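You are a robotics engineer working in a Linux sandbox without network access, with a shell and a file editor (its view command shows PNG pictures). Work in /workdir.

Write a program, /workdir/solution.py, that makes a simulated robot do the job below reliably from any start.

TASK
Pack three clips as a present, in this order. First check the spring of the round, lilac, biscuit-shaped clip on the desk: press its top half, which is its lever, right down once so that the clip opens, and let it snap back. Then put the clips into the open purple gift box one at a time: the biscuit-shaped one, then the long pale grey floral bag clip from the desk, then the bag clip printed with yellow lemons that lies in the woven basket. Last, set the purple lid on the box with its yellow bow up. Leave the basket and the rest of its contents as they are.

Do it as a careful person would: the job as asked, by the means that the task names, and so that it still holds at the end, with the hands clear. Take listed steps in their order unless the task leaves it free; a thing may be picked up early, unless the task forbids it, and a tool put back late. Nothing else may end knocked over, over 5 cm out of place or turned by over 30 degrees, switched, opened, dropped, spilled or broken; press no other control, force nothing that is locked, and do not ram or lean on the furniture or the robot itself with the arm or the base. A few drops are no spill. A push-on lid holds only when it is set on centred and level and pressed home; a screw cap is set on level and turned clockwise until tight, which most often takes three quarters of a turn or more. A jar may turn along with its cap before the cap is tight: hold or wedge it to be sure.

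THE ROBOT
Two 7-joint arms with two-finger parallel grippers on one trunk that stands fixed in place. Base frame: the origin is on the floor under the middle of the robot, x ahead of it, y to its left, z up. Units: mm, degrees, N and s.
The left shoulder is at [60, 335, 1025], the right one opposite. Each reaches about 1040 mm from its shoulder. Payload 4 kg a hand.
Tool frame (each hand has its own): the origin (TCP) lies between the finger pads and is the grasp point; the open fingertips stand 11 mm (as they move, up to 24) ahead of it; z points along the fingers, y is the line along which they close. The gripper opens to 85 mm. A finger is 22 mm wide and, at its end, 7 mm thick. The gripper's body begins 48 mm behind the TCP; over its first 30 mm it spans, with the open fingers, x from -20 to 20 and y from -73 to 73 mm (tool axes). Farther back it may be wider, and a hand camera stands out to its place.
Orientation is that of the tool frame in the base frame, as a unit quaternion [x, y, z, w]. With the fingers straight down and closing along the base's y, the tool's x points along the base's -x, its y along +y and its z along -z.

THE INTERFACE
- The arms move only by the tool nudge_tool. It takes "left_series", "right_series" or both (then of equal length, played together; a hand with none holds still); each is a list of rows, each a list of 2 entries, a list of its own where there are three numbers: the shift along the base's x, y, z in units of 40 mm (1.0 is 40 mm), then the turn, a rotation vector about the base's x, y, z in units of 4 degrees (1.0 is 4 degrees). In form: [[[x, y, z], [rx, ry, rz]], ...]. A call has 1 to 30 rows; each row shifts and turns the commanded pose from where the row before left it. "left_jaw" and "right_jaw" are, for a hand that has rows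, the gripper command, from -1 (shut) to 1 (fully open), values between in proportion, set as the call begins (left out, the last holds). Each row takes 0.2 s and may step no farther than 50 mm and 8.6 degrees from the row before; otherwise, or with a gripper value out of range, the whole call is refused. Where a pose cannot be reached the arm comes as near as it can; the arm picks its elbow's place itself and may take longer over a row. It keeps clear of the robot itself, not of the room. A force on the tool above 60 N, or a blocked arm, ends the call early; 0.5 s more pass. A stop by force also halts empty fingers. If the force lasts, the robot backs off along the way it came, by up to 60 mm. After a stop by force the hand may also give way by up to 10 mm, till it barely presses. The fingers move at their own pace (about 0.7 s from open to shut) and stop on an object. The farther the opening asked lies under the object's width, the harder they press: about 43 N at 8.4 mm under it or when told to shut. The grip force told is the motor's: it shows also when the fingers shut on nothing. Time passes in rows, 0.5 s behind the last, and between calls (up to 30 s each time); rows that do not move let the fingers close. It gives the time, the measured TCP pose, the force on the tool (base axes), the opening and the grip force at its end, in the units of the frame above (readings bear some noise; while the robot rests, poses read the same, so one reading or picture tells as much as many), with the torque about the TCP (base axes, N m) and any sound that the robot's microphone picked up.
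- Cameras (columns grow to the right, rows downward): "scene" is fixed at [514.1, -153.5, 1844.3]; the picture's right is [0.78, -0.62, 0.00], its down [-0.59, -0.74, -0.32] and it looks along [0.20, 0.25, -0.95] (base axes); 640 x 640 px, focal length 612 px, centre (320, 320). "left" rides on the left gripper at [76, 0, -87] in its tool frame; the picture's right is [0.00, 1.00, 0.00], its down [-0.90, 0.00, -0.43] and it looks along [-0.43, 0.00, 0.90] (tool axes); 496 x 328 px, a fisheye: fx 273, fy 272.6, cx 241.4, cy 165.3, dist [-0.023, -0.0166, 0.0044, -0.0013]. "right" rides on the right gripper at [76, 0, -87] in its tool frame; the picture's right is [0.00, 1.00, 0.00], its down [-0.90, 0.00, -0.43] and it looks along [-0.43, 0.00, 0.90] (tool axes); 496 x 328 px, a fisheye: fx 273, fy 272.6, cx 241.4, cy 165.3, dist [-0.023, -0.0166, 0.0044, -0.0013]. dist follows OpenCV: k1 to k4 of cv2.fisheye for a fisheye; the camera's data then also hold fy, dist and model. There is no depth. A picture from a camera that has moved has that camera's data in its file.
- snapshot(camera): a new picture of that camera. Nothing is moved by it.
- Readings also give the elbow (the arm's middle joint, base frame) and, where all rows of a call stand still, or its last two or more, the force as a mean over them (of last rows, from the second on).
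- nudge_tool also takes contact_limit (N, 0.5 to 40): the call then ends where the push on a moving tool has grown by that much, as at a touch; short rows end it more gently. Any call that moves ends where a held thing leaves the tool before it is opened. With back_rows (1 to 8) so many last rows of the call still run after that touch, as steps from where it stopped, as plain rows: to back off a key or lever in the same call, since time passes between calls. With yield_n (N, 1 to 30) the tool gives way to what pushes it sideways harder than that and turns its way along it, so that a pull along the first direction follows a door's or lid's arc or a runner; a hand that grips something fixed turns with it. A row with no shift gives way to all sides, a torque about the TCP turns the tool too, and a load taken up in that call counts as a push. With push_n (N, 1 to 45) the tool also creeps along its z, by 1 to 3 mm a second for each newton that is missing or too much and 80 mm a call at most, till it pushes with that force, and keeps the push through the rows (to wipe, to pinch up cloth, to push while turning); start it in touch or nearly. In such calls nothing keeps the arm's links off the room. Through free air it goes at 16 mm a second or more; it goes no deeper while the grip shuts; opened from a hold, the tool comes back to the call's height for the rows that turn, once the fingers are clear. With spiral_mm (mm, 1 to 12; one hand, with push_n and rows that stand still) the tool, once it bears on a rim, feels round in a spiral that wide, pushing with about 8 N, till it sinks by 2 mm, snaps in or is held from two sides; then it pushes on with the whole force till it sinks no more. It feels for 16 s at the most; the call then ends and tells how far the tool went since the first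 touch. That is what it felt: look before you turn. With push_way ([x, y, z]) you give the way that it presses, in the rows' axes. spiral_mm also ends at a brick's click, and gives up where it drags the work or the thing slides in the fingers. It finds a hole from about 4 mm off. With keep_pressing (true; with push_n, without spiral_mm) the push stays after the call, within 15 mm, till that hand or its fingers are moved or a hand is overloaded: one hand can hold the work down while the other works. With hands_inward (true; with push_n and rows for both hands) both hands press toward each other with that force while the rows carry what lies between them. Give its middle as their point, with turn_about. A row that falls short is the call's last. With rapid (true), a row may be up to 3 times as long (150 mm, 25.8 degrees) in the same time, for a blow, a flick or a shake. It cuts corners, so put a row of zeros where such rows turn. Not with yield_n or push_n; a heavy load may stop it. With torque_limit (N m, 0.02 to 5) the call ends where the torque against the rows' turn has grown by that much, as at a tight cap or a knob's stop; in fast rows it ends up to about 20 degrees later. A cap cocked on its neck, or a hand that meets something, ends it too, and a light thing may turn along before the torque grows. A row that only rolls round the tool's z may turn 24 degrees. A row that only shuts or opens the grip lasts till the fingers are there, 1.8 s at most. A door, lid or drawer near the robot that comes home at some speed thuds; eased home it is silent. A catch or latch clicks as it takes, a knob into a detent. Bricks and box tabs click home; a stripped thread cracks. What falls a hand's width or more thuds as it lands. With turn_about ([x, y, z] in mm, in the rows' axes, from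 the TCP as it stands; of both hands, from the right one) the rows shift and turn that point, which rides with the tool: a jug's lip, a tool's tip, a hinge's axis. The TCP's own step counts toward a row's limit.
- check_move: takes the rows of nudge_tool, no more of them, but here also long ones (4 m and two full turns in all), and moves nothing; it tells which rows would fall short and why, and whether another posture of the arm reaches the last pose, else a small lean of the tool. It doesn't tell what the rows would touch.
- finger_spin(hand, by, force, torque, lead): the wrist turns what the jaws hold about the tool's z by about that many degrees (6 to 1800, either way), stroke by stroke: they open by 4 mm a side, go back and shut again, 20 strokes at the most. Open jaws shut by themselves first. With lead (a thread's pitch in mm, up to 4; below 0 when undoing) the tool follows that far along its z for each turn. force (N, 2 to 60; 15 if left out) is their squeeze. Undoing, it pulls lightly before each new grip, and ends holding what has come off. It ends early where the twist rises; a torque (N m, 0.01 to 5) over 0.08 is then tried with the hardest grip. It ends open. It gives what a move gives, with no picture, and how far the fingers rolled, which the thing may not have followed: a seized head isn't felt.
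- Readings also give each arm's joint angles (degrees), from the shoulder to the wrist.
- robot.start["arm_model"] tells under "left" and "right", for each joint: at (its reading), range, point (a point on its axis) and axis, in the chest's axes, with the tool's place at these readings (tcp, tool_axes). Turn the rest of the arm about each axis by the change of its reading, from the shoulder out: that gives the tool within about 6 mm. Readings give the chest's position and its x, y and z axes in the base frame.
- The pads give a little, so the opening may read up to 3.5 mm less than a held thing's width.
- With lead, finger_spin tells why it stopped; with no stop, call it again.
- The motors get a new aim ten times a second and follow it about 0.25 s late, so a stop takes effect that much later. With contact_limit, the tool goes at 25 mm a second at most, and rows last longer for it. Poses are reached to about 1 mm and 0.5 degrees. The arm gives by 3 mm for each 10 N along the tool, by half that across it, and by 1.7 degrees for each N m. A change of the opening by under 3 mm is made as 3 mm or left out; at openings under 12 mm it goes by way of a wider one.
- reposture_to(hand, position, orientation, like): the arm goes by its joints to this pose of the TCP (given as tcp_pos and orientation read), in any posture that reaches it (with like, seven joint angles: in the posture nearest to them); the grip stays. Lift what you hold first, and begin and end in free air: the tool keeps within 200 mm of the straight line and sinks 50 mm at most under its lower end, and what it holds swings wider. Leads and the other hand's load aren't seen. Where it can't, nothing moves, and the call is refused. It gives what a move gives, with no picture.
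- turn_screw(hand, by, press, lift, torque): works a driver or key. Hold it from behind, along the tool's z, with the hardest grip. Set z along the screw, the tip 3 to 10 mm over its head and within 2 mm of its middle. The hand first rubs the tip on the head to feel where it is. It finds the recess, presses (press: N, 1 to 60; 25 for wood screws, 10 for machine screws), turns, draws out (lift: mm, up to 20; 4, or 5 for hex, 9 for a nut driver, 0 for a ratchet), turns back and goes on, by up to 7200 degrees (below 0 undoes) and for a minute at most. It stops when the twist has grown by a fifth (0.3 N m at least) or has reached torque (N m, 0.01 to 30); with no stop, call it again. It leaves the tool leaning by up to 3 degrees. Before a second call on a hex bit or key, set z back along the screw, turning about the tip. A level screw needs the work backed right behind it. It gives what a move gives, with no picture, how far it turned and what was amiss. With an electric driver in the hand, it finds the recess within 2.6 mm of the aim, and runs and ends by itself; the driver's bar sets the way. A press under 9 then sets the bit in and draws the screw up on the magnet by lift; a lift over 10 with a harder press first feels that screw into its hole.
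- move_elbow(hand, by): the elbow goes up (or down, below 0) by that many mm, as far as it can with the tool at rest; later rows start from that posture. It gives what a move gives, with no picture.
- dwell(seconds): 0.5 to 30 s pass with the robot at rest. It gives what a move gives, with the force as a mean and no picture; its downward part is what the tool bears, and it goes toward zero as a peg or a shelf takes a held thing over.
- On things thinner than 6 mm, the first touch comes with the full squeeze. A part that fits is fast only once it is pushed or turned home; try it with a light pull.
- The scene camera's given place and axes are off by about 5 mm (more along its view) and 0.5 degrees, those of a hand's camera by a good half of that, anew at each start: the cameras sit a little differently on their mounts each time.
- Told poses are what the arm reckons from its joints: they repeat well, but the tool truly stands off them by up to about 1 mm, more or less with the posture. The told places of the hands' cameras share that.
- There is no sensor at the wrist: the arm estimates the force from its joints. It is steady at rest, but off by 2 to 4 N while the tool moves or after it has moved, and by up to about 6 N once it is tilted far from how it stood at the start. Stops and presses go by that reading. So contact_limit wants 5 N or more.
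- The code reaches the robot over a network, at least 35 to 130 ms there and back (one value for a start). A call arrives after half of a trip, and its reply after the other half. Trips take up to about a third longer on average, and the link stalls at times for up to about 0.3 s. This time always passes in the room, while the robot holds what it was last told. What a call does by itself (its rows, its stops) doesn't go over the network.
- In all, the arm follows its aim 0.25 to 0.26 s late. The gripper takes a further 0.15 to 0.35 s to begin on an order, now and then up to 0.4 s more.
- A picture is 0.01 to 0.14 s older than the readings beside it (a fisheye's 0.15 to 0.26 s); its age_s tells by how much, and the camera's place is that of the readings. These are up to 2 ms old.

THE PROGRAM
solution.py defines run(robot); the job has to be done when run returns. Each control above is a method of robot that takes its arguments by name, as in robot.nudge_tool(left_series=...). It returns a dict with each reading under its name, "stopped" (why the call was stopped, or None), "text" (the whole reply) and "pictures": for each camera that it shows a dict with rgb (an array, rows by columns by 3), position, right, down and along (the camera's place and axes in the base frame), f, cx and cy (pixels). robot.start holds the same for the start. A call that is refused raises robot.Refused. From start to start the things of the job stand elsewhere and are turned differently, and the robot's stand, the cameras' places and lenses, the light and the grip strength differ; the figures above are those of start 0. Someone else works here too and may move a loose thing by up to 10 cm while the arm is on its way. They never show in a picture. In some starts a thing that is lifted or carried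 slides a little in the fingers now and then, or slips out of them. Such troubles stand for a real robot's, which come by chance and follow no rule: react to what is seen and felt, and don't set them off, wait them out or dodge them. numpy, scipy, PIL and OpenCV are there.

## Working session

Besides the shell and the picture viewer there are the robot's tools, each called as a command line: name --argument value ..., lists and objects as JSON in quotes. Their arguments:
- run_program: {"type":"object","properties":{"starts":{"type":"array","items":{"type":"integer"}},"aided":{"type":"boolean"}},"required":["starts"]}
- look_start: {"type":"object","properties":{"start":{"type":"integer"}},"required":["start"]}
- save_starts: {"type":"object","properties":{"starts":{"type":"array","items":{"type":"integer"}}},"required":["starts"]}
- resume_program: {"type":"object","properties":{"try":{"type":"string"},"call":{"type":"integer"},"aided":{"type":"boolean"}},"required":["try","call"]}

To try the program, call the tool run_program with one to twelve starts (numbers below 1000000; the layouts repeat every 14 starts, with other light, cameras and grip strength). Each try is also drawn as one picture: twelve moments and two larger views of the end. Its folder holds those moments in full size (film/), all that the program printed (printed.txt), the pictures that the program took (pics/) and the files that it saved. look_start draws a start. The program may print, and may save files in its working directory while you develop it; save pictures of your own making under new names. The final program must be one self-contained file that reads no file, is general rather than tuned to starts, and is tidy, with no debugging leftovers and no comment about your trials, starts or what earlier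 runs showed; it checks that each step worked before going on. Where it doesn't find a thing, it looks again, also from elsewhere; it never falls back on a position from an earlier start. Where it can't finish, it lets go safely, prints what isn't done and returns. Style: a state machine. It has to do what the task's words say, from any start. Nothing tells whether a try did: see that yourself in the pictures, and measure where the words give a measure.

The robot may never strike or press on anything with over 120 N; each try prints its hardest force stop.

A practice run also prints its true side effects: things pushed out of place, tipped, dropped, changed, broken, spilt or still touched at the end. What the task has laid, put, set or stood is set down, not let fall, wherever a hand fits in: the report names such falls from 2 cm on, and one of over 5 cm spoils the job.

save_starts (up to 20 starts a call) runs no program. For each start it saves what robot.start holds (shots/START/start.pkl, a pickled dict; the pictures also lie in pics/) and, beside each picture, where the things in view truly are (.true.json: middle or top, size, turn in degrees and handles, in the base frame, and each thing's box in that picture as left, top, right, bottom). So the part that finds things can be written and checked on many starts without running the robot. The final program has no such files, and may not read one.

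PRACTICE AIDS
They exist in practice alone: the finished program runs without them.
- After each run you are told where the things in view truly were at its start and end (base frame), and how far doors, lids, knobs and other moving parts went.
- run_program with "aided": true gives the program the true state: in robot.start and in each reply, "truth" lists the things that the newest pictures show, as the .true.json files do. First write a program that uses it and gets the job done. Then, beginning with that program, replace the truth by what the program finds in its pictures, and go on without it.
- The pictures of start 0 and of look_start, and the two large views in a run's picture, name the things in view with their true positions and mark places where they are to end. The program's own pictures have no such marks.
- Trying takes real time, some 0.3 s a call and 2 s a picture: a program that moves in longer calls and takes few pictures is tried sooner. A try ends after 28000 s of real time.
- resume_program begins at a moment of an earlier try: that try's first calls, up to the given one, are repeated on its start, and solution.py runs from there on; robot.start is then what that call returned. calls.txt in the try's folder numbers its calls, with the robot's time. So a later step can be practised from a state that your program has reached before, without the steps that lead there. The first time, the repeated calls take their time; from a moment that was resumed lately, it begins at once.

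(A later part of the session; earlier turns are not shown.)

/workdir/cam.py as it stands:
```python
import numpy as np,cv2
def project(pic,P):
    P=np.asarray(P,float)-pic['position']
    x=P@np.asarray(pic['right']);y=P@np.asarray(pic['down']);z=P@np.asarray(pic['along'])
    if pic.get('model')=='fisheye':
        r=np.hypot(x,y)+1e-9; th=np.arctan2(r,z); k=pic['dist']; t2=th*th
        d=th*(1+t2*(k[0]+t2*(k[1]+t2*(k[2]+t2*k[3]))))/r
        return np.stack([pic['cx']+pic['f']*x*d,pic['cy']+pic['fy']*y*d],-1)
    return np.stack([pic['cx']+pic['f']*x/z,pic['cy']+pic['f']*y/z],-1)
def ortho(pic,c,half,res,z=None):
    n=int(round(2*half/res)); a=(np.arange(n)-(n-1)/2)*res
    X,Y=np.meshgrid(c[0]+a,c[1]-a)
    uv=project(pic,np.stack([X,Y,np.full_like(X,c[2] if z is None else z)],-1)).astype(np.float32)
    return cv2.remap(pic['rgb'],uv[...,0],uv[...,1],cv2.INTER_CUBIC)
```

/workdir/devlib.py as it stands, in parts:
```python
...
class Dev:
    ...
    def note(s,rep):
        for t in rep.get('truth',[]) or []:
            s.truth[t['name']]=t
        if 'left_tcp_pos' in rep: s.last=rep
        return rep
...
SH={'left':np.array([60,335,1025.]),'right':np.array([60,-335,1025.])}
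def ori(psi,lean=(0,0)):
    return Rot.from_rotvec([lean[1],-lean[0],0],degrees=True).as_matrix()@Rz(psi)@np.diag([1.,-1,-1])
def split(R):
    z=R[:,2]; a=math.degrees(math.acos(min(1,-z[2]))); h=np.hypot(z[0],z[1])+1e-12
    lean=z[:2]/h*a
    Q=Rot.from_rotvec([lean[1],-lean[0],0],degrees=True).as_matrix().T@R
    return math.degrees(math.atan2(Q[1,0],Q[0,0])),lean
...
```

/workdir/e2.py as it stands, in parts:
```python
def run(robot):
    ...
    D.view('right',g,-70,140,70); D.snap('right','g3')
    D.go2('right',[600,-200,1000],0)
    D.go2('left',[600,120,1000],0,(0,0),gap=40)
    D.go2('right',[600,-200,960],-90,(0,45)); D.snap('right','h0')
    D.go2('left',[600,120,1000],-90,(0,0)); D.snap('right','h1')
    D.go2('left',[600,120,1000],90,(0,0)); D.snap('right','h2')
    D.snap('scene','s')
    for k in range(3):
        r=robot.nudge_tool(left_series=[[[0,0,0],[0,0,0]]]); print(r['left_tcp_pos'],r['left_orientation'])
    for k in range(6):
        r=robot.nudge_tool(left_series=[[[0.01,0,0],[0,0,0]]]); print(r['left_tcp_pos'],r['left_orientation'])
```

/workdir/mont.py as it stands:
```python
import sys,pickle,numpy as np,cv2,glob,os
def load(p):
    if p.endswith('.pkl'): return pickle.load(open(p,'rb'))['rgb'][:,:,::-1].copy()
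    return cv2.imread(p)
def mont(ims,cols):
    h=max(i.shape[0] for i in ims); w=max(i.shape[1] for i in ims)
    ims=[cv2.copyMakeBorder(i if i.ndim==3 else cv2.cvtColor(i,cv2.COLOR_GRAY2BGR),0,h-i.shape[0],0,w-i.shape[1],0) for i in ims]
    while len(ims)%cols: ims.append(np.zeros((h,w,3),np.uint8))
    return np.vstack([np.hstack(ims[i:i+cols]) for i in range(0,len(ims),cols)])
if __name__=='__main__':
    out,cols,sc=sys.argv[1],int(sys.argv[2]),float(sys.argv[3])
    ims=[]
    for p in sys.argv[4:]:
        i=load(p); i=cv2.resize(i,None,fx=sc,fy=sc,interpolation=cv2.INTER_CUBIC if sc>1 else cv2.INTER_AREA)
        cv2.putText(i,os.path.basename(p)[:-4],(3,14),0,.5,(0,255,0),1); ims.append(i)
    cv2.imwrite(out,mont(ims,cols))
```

```bash
cd /workdir; R=runs/005_start0; cut -c1-190 $R/printed.txt;  python3 - <<'E'
import pickle,cv2,numpy as np
from cam import *
from mont import mont
from scipy.spatial.transform import Rotation as Rot
ims=[]
for n,ax in [(0,'x'),(4,'x'),(1,'y'),(2,'y'),(3,'y')]:
    p=pickle.load(open(f'runs/005_start0/h{n}.pkl','rb')); r=p['read']
    P=np.array(r['left_tcp_pos']); R=Rot.from_quat(r['left_orientation']).as_matrix()
    res=0.6; a=np.arange(-130,130,res); z=np.arange(-230,40,res); A,Z=np.meshgrid(a,z)
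    L=np.stack([A*(ax=='x'),A*(ax=='y'),Z],-1)
    uv=project(p,L@R.T+P).astype(np.float32)
    i=cv2.remap(p['rgb'],uv[...,0],uv[...,1],cv2.INTER_CUBIC)[:,:,::-1]
    i=(255*(i/255.)**0.6).astype(np.uint8).copy()
    for g in range(-120,130,20):
        x=int((g+130)/res); cv2.line(i,(x,0),(x,8),(0,255,0)); cv2.putText(i,str(g),(x-10,20),0,.3,(0,255,0))
        for h in range(-220,40,20): cv2.circle(i,(x,int((h+230)/res)),1,(0,255,0),-1)
    for h in range(-200,40,20): cv2.putText(i,str(h),(0,int((h+230)/res)),0,.3,(0,255,255))
    ims.append(i)
cv2.imwrite('tmp/m.png',mont(ims,3))
E
```

```text
left go [560. 130. 960.] 0 [0. 0.] -> [560.6, 129.5, 959.4] 0.2 [0. 0.] F [-0.2, 0.1, -0.7] gap 45.2 0.1 q [ 25  35   5  74  -3  71 -20] None t 5.4
right go [ 560. -170. 1040.] 0 [ 0. 75.] -> [561.0, -170.3, 1038.5] -0.1 [-0.3 75. ] F [-0.1, -2.3, 0.7] gap 85.1 0.0 q [-30  46 -25  88 -57  78  38] None t 11.2
left go [560. 130. 960.] -90 [0. 0.] -> [561.0, 129.8, 959.5] -89.8 [ 0.2 -0.1] F [-0.3, -0.2, -1.0] gap 45.2 0.0 q [ 12  36 -17  73  10  72  60] None t 14.4
left go [560. 130. 960.] 90 [0. 0.] -> [560.8, 129.3, 958.7] 90.3 [0. 0.] F [-1.2, -0.5, -0.2] gap 45.2 0.2 q [ 37  36  28  74 -17  73 -99] None t 19.9
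left go [560. 130. 960.] 90 [0. 0.] -> [560.6, 129.2, 960.0] 90.3 [0. 0.] F [-1.5, -0.6, -1.0] gap 85.1 0.0 q [ 37  36  28  74 -17  73 -99] None t 22.1
left go [560. 130. 960.] -180 [0. 0.] -> [560.7, 129.6, 959.6] -179.9 [ 0.1 -0.1] F [-0.7, 0.0, -0.7] gap 34.4 0.1 q [  2  40 -39  73  25  75 140] None t 30.4
right go [ 500. -300. 1040.] 0 [0. 0.] -> [500.8, -299.8, 1039.7] -0.2 [0.  0.1] F [-0.5, 0.2, -0.1] gap 85.1 0.0 q [-1 19 -6 85  2 76 -6] None t 33.2
left go [ 700.  333. 1000.] 0 [ 0. -0.] -> [700.9, 332.5, 998.5] 0.3 [ 0.1 -0.1] F [-0.6, 0.4, -0.5] gap 34.4 0.0 q [ 0 51  3 36 -2 93  1] None t 38.6
left go [778.3 332.9 907.3] 0 [20.  -0.1] -> [778.9, 332.4, 905.4] 0.5 [19.9 -0.1] F [-1.3, -0.9, 0.3] gap 34.4 0.2 q [ 0 49  2 61 -2 51  1] None t 40.1
left go [838.2 406.1 907.4] 0 [19.9  1.8] -> [838.7, 405.3, 905.9] 0.1 [19.9  1.5] F [-1.8, -0.1, -0.3] gap 34.4 0.0 q [-5 60  2 37 -2 63  7] None t 41.8
left go [838.2 259.7 907.4] 0 [19.9 -1.9] -> [839.1, 259.8, 905.8] 0.3 [19.8 -1.9] F [-1.0, -1.0, -0.2] gap 34.4 0.1 q [ 6 60  3 37 -3 63 -4] None t 44.1
left go [901.8 332.9 903. ] 0 [27.  -0.1] -> [902.9, 331.1, 901.8] 0.1 [27.  -0.1] F [-1.8, -0.8, -0.3] gap 34.4 0.0 q [ 0 67  2 25 -3 61  1] None t 46.3
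left go [861.4 312.9 854.1] 20 [20.  -0.6] -> [862.6, 311.5, 852.8] 20.1 [20.1 -0.4] F [0.5, -1.6, -1.1] gap 34.4 0.1 q [  2  66   5  33  -5  61 -20] None t 48.0
left go [ 700.  333. 1000.] 0 [ 0. -0.] -> [700.7, 332.0, 998.9] 0.5 [-0.1 -0.1] F [0.5, 0.6, -1.0] gap 34.4 0.0 q [ 0 51  2 36 -2 94  0] None t 50.0
```

View /workdir/tmp/m.png

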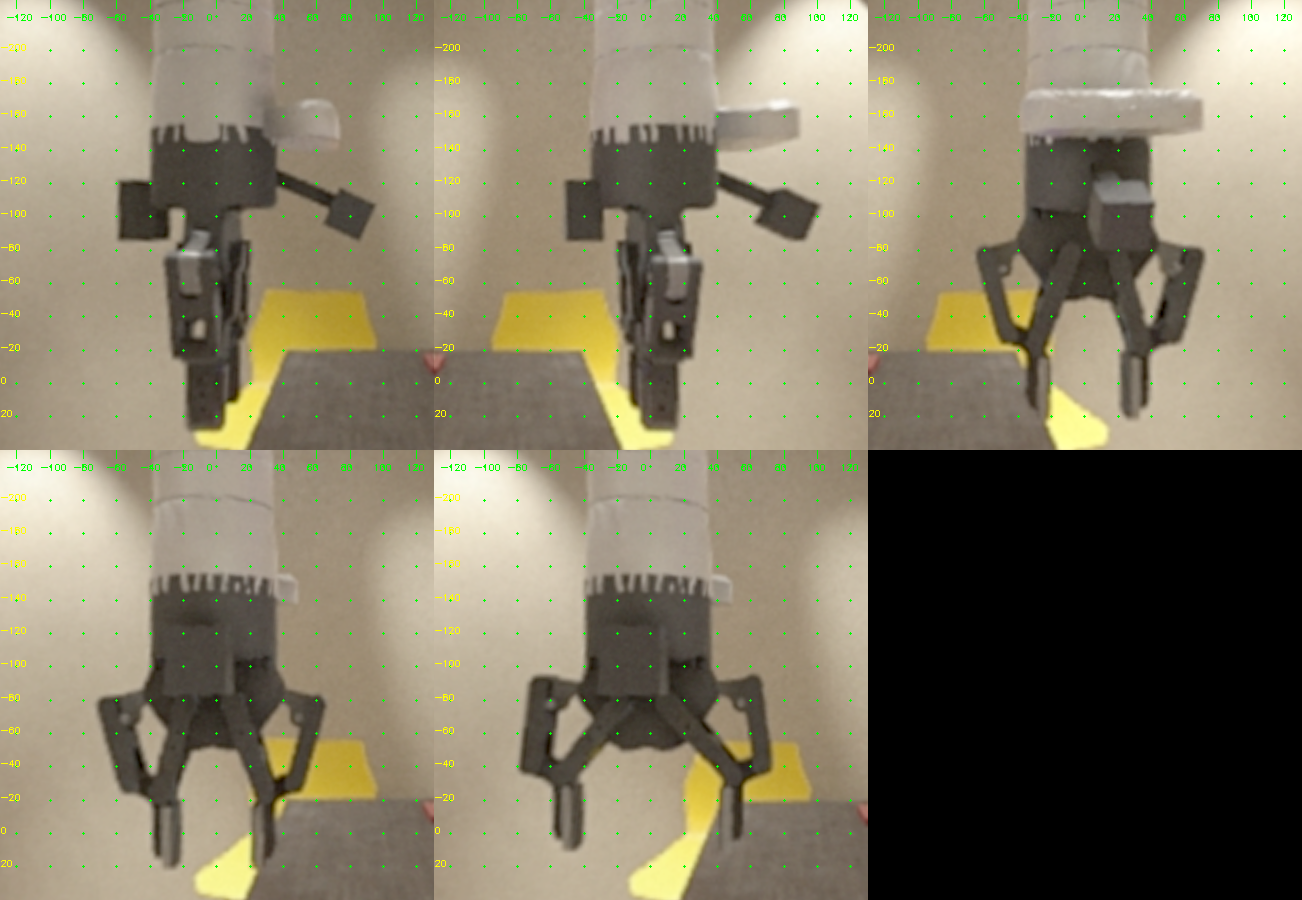

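```bash
cd /workdir; cat >> cam.py <<'E'
def plane(pic,o,ex,ey,xr,yr,res,grid=0,gain=True):
    a=np.arange(xr[0],xr[1],res); b=np.arange(yr[1],yr[0],-res); A,B=np.meshgrid(a,b)
    uv=project(pic,np.asarray(o,float)+A[...,None]*np.asarray(ex,float)+B[...,None]*np.asarray(ey,float)).astype(np.float32)
    i=cv2.remap(pic['rgb'],uv[...,0],uv[...,1],cv2.INTER_CUBIC)[:,:,::-1].astype(float)
    if gain: i=i*255/max(np.percentile(i,99.5),1)
    i=np.clip(i,0,255).astype(np.uint8).copy()
    if grid:
        for g in np.arange(np.ceil(xr[0]/grid)*grid,xr[1],grid):
            x=int((g-xr[0])/res); cv2.putText(i,str(int(g)),(x-8,10),0,.3,(0,255,0))
            for h in np.arange(np.ceil(yr[0]/grid)*grid,yr[1],grid): cv2.circle(i,(x,int((yr[1]-h)/res)),1,(0,0,255),-1)
        for h in np.arange(np.ceil(yr[0]/grid)*grid,yr[1],grid): cv2.putText(i,str(int(h)),(0,int((yr[1]-h)/res)+3),0,.3,(0,255,255))
    return i
def axes(deg):
    a=np.radians(deg); return np.array([np.cos(a),np.sin(a),0]),np.array([-np.sin(a),np.cos(a),0])
E
python3 - <<'E'
import pickle,cv2,numpy as np
from cam import *
from mont import mont
L=lambda p:pickle.load(open('runs/'+p+'.pkl','rb'))
ims=[]
ex,ey=axes(103+90)
ims.append(plane(L('004_start0/g1'),[889,-149,773],ex,ey,(-55,55),(-35,35),0.17,10))
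ims.append(plane(L('004_start0/g3'),[889,-149,760],ex,[0,0,1],(-55,55),(-25,45),0.17,10))
ex,ey=axes(-69+90)
ims.append(plane(L('005_start0/l4'),[880,333,783],ex,ey,(-55,55),(-35,35),0.17,10))
ims.append(plane(L('005_start0/l3'),[880,333,783],ex,ey,(-55,55),(-35,35),0.17,10))
cv2.imwrite('tmp/m.png',mont(ims,2))
ims=[plane(L(f'005_start0/l{k}'),[0,0,830],[1,0,0],[0,1,0],(760,1010),(170,470),0.7,20) for k in range(4)]
cv2.imwrite('tmp/m2.png',mont(ims,4))
E
```

```text
(no output)
```

View /workdir/tmp/m.png

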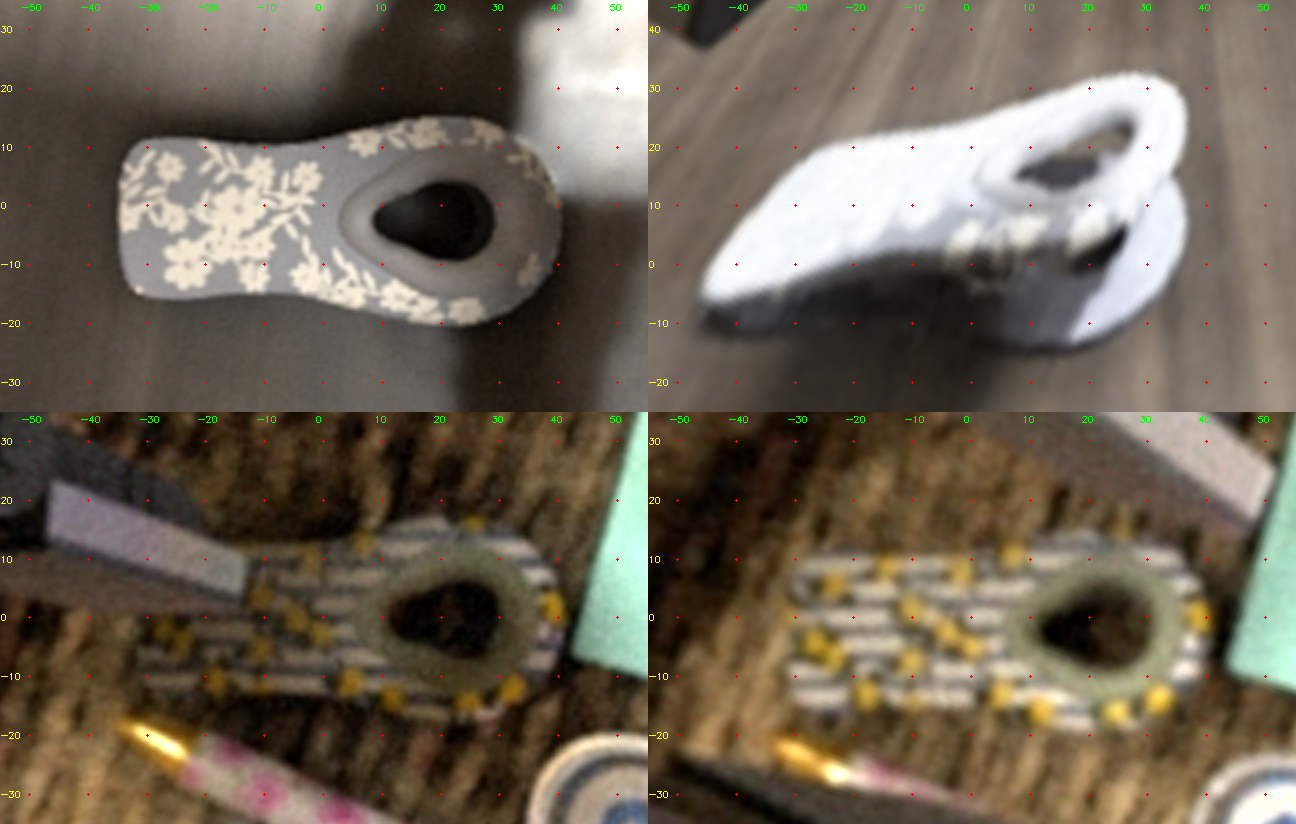

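View /workdir/tmp/m2.png

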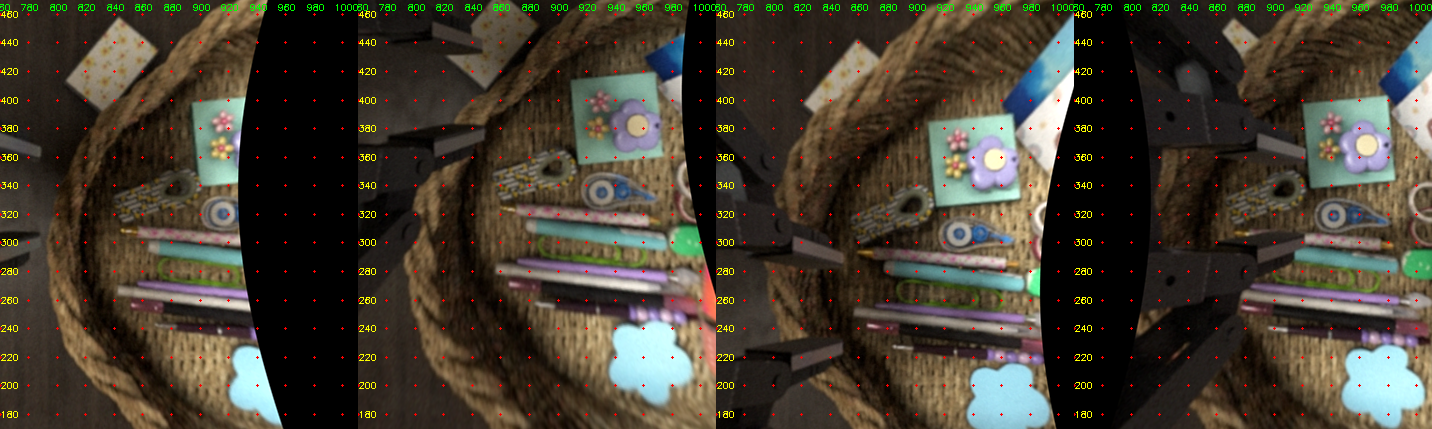

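```bash
cd /workdir; python3 - <<'E'
import pickle,cv2,numpy as np
from cam import *
from mont import mont
L=lambda p:pickle.load(open('runs/'+p+'.pkl','rb'))
ims=[]
ex,ey=axes(-77)
ims.append(plane(L('002_start0/d1'),[667,-306,790],ex,ey,(-85,85),(-85,85),0.38,10))
ims.append(plane(L('002_start0/d2'),[667,-306,760],ex,[0,0,1],(-85,85),(-85,85),0.38,10))
ims.append(plane(L('002_start0/d2'),np.array([667,-306,760])-69.5*ey,ex,[0,0,1],(-85,85),(-85,85),0.38,10))
ex,ey=axes(3)
ims.append(plane(L('002_start0/x0'),[681,-85,857],ex,ey,(-85,85),(-85,85),0.38,10))
ims.append(plane(L('004_start0/h0'),[681,-85,857],ex,ey,(-85,85),(-85,85),0.38,10))
ims.append(plane(L('002_start0/x0'),[681,-85,762],ex,ey,(-85,85),(-85,85),0.38,10))
cv2.imwrite('tmp/m.png',mont(ims,3))
E
```

```text
(no output)
```

View /workdir/tmp/m.png

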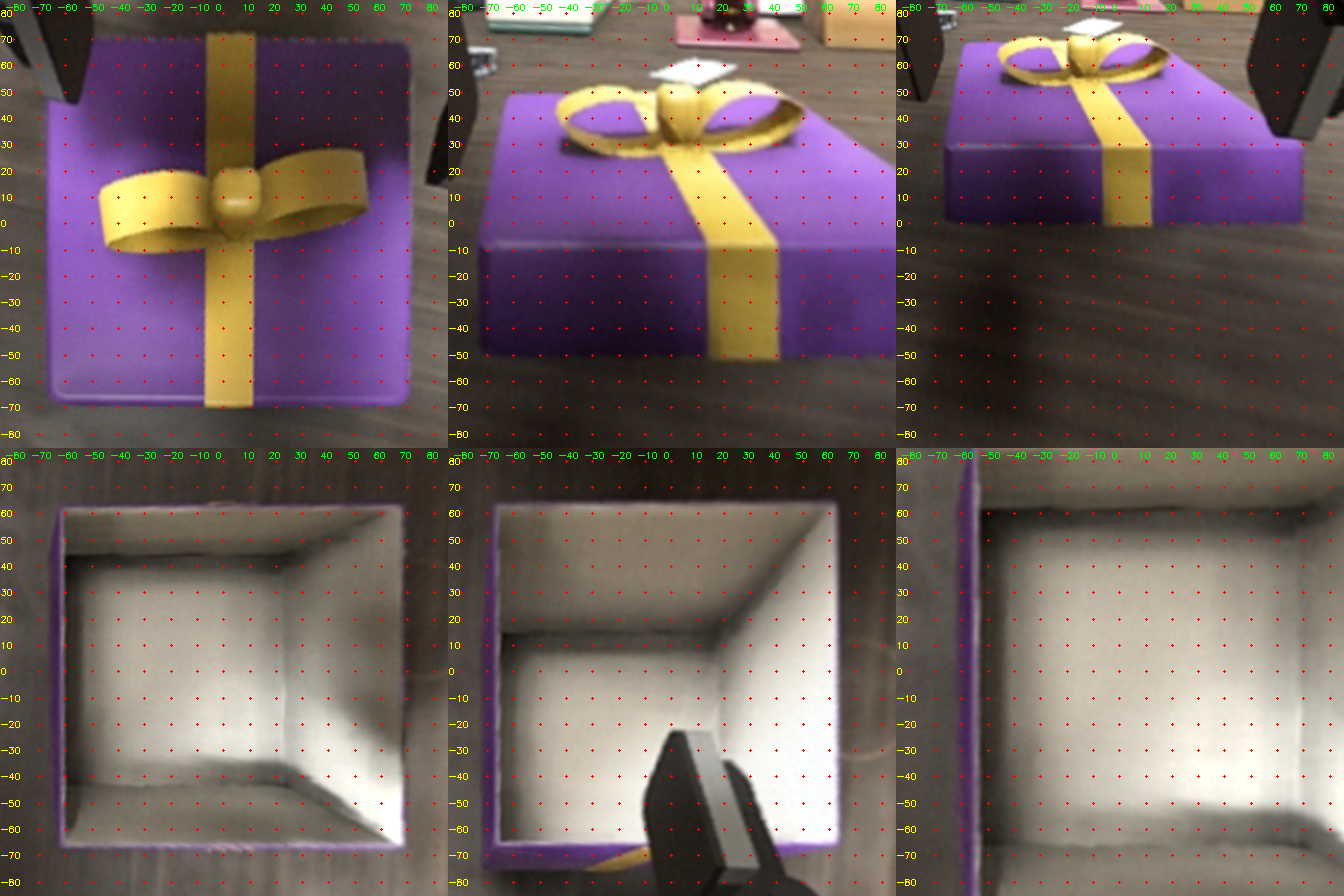

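```bash
cd /workdir; python3 - <<'E'
import pickle,cv2,numpy as np
from cam import *
from mont import mont
from scipy.spatial.transform import Rotation as Rot
ims=[]
for s,h in [(0,'left'),(0,'right'),(4,'left'),(7,'right'),(8,'left'),(9,'right')]:
    d=pickle.load(open(f'shots/{s}/start.pkl','rb')); p=d['pictures'][h]
    P=np.array(d[h+'_tcp_pos']); R=Rot.from_quat(d[h+'_orientation']).as_matrix()
    i=(255*(p['rgb'][:,:,::-1]/255.)**0.6).astype(np.uint8)
    k=3; i=cv2.resize(i,None,fx=k,fy=k,interpolation=cv2.INTER_CUBIC)
    for sg in(-1,1):
        for c in [(11,42.5,11),(11,50,11),(-11,42.5,11),(-11,42.5,-26),(11,42.5,-26),(11,50,-26)]:
            u,v=(project(p,P+R@(np.array(c)*[1,sg,1]))+.5)*k-.5
            cv2.circle(i,(int(u),int(v)),2,(0,0,255),-1)
    ims.append(np.hstack([i[190*k:310*k,90*k:165*k],i[190*k:310*k,320*k:395*k]]))
    print(R.T@(p['position']-P),R.T@p['along'],R.T@p['right'],p['f'],p['cx'],p['cy'],p['dist'])
cv2.imwrite('tmp/m.png',mont(ims,3))
E
```

```text
[ 76.    0.1 -87. ] [-4.321e-01  3.000e-04  9.019e-01] [1.1e-03 1.0e+00 2.0e-04] 273.0 241.4 165.3 [-0.023  -0.0166  0.0044 -0.0013]
[ 7.6100000e+01  7.3000027e-02 -8.6500027e+01] [-4.32300000e-01  2.96597603e-04  9.01702397e-01] [1.9000000e-03 1.0000008e+00 6.0000080e-04] 273.0 241.4 165.3 [-0.023  -0.0166  0.0044 -0.0013]
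[ 76.9   0.2 -86.8] [-0.4305  0.0013  0.9026] [ 1.5e-03  1.0e+00 -7.0e-04] 273.0 241.4 165.3 [-0.023  -0.0166  0.0044 -0.0013]
[ 76.1  -0.1 -86.6] [-4.293e-01  6.000e-04  9.031e-01] [ 9.e-04  1.e+00 -3.e-04] 273.0 241.4 165.3 [-0.023  -0.0166  0.0044 -0.0013]
[ 75.8   0.3 -87.4] [-4.305e-01  4.000e-04  9.026e-01] [1.1e-03 1.0e+00 1.0e-04] 273.0 241.4 165.3 [-0.023  -0.0166  0.0044 -0.0013]
[ 76.8   0.3 -86.4] [-4.314e-01  5.000e-04  9.022e-01] [-9.e-04  1.e+00 -1.e-03] 273.0 241.4 165.3 [-0.023  -0.0166  0.0044 -0.0013]
```

View /workdir/tmp/m.png

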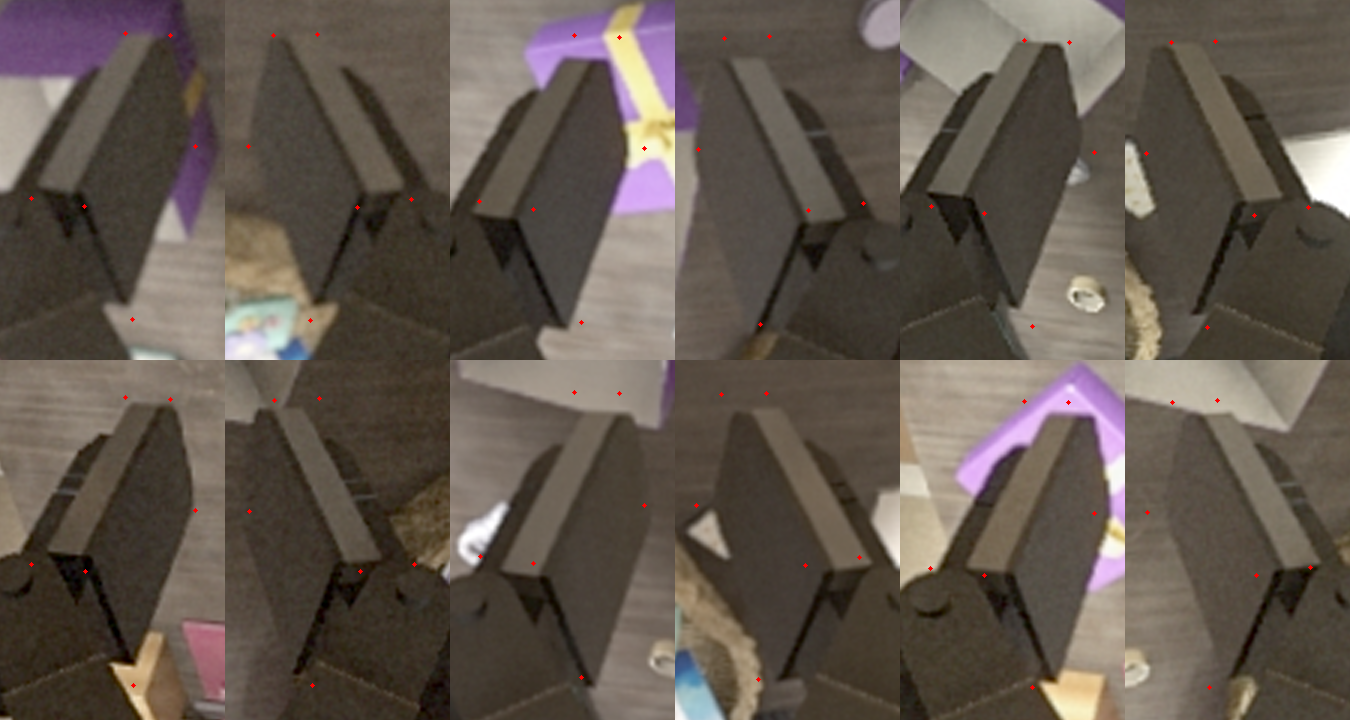

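```bash
cd /workdir; python3 - <<'E'
import pickle,glob,numpy as np,json
from scipy.spatial.transform import Rotation as Rot
np.set_printoptions(precision=4,suppress=True)
for f in sorted(glob.glob('runs/004_start0/g*.pkl'))+sorted(glob.glob('runs/003_start0/b*.pkl'))[:4]:
    p=pickle.load(open(f,'rb')); h='right' if '/g' in f else 'left'; d=p['read']
    P=np.array(d[h+'_tcp_pos']); R=Rot.from_quat(d[h+'_orientation']).as_matrix()
    print(f[-6:],np.round(R.T@(p['position']-P),1),R.T@p['along'],R.T@p['right'],p['age_s'])
# arm model
d=pickle.load(open('shots/0/start.pkl','rb'))
for h in('left','right'):
    m=d['arm_model'][h]; P=np.array(m['point'])
    print(np.linalg.norm(P[3]-P[1]),np.linalg.norm(P[5]-P[3]),np.linalg.norm(np.array(m['tcp'])-P[5]))
E
grep -h "go \[" runs/00[345]_start0/printed.txt | python3 -c "
import sys,re,numpy as np
sys.path.insert(0,'.')
from devlib import *
for l in list(sys.stdin)[::3]:
    h=l.split()[0]; a=l.split('->')[1]
    n=[float(x) for x in re.findall(r'-?\d+\.?\d*',a)]
    p=np.array(n[:3]);R=ori(n[3],n[4:6]);q=n[11:18]
    W=p-309.5*R[:,2]-SH[h]; d=np.linalg.norm(W); u=W/d; up=np.array([0,0,1])-u[2]*u; up/=np.linalg.norm(up)
    c=(421**2+d*d-314.4**2)/(2*d); E=c*u+np.sqrt(max(0,421**2-c*c))*up; f=(W-E)/np.linalg.norm(W-E)
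    t=R.T@f
    print(h,'d %.0f q4 %d | q6 %.0f vs %d | q7 %.0f vs %d'%(d,q[3],np.degrees(np.arccos(t[2])),q[5],np.degrees(np.arctan2(t[1],t[0])),q[6]))
"
```

```text
g0.pkl [ 76.3  -0.5 -86.1] [-0.4288  0.0011  0.9034] [ 0.0019  1.     -0.0003] 0.226
g1.pkl [ 76.4  -0.2 -86.3] [-0.4285  0.0023  0.9035] [ 0.0002  1.     -0.0023] 0.23
g2.pkl [ 76.8   0.2 -86.2] [-0.4302  0.0023  0.9028] [ 0.001  1.    -0.002] 0.205
g3.pkl [ 76.2  -0.3 -86.4] [-0.4304  0.0013  0.9026] [0.0038 0.9999 0.0003] 0.233
g4.pkl [ 76.1  -0.  -86.7] [-0.4308 -0.0004  0.9024] [0.0007 1.     0.0008] 0.21
b0.pkl [ 76.1   0.1 -87.2] [-0.432   0.0006  0.9019] [ 0.0011  1.     -0.0001] 0.239
b1.pkl [ 75.9  -0.2 -87. ] [-0.4308 -0.0015  0.9024] [0.0009 1.0001 0.002 ] 0.247
b2.pkl [ 75.9  -0.4 -87.2] [-0.4299 -0.0013  0.9029] [0.002  1.     0.0024] 0.248
b3.pkl [ 76.4  -0.2 -87. ] [-0.4291 -0.0007  0.9034] [0.0022 1.     0.0019] 0.242
420.8212090662732 314.3900125640126 309.5000161550884
420.8467060581561 314.4275115189509 309.5007915983415
left d 638 q4 60 | q6 79 vs 81 | q7 -160 vs 148
left d 600 q4 72 | q6 56 vs 56 | q7 -68 vs 66
left d 601 q4 72 | q6 56 vs 60 | q7 63 vs -44
left d 721 q4 23 | q6 78 vs 79 | q7 0 vs 5
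left d 723 q4 21 | q6 60 vs 60 | q7 -60 vs 64
right d 569 q4 79 | q6 79 vs 117 | q7 -130 vs 176
right d 564 q4 80 | q6 77 vs 118 | q7 -129 vs 176
left d 648 q4 58 | q6 83 vs 83 | q7 22 vs -15
left d 647 q4 59 | q6 83 vs 86 | q7 112 vs -97
right d 719 q4 25 | q6 65 vs 64 | q7 -3 vs -3
right d 665 q4 50 | q6 41 vs 46 | q7 165 vs 147
right d 558 q4 81 | q6 75 vs 56 | q7 125 vs 97
left d 647 q4 58 | q6 83 vs 84 | q7 67 vs -60
left d 577 q4 78 | q6 53 vs 54 | q7 -44 vs 37
left d 577 q4 78 | q6 53 vs 53 | q7 -44 vs 37
left d 576 q4 78 | q6 52 vs 53 | q7 -44 vs 37
left d 576 q4 78 | q6 52 vs 52 | q7 -44 vs 37
left d 575 q4 78 | q6 51 vs 52 | q7 -43 vs 37
left d 576 q4 78 | q6 53 vs 53 | q7 -44 vs 37
left d 594 q4 74 | q6 71 vs 71 | q7 23 vs -20
left d 594 q4 74 | q6 71 vs 73 | q7 113 vs -99
right d 548 q4 85 | q6 76 vs 76 | q7 -5 vs -6
left d 698 q4 37 | q6 63 vs 63 | q7 -5 vs 7
left d 707 q4 33 | q6 61 vs 61 | q7 22 vs -20
```

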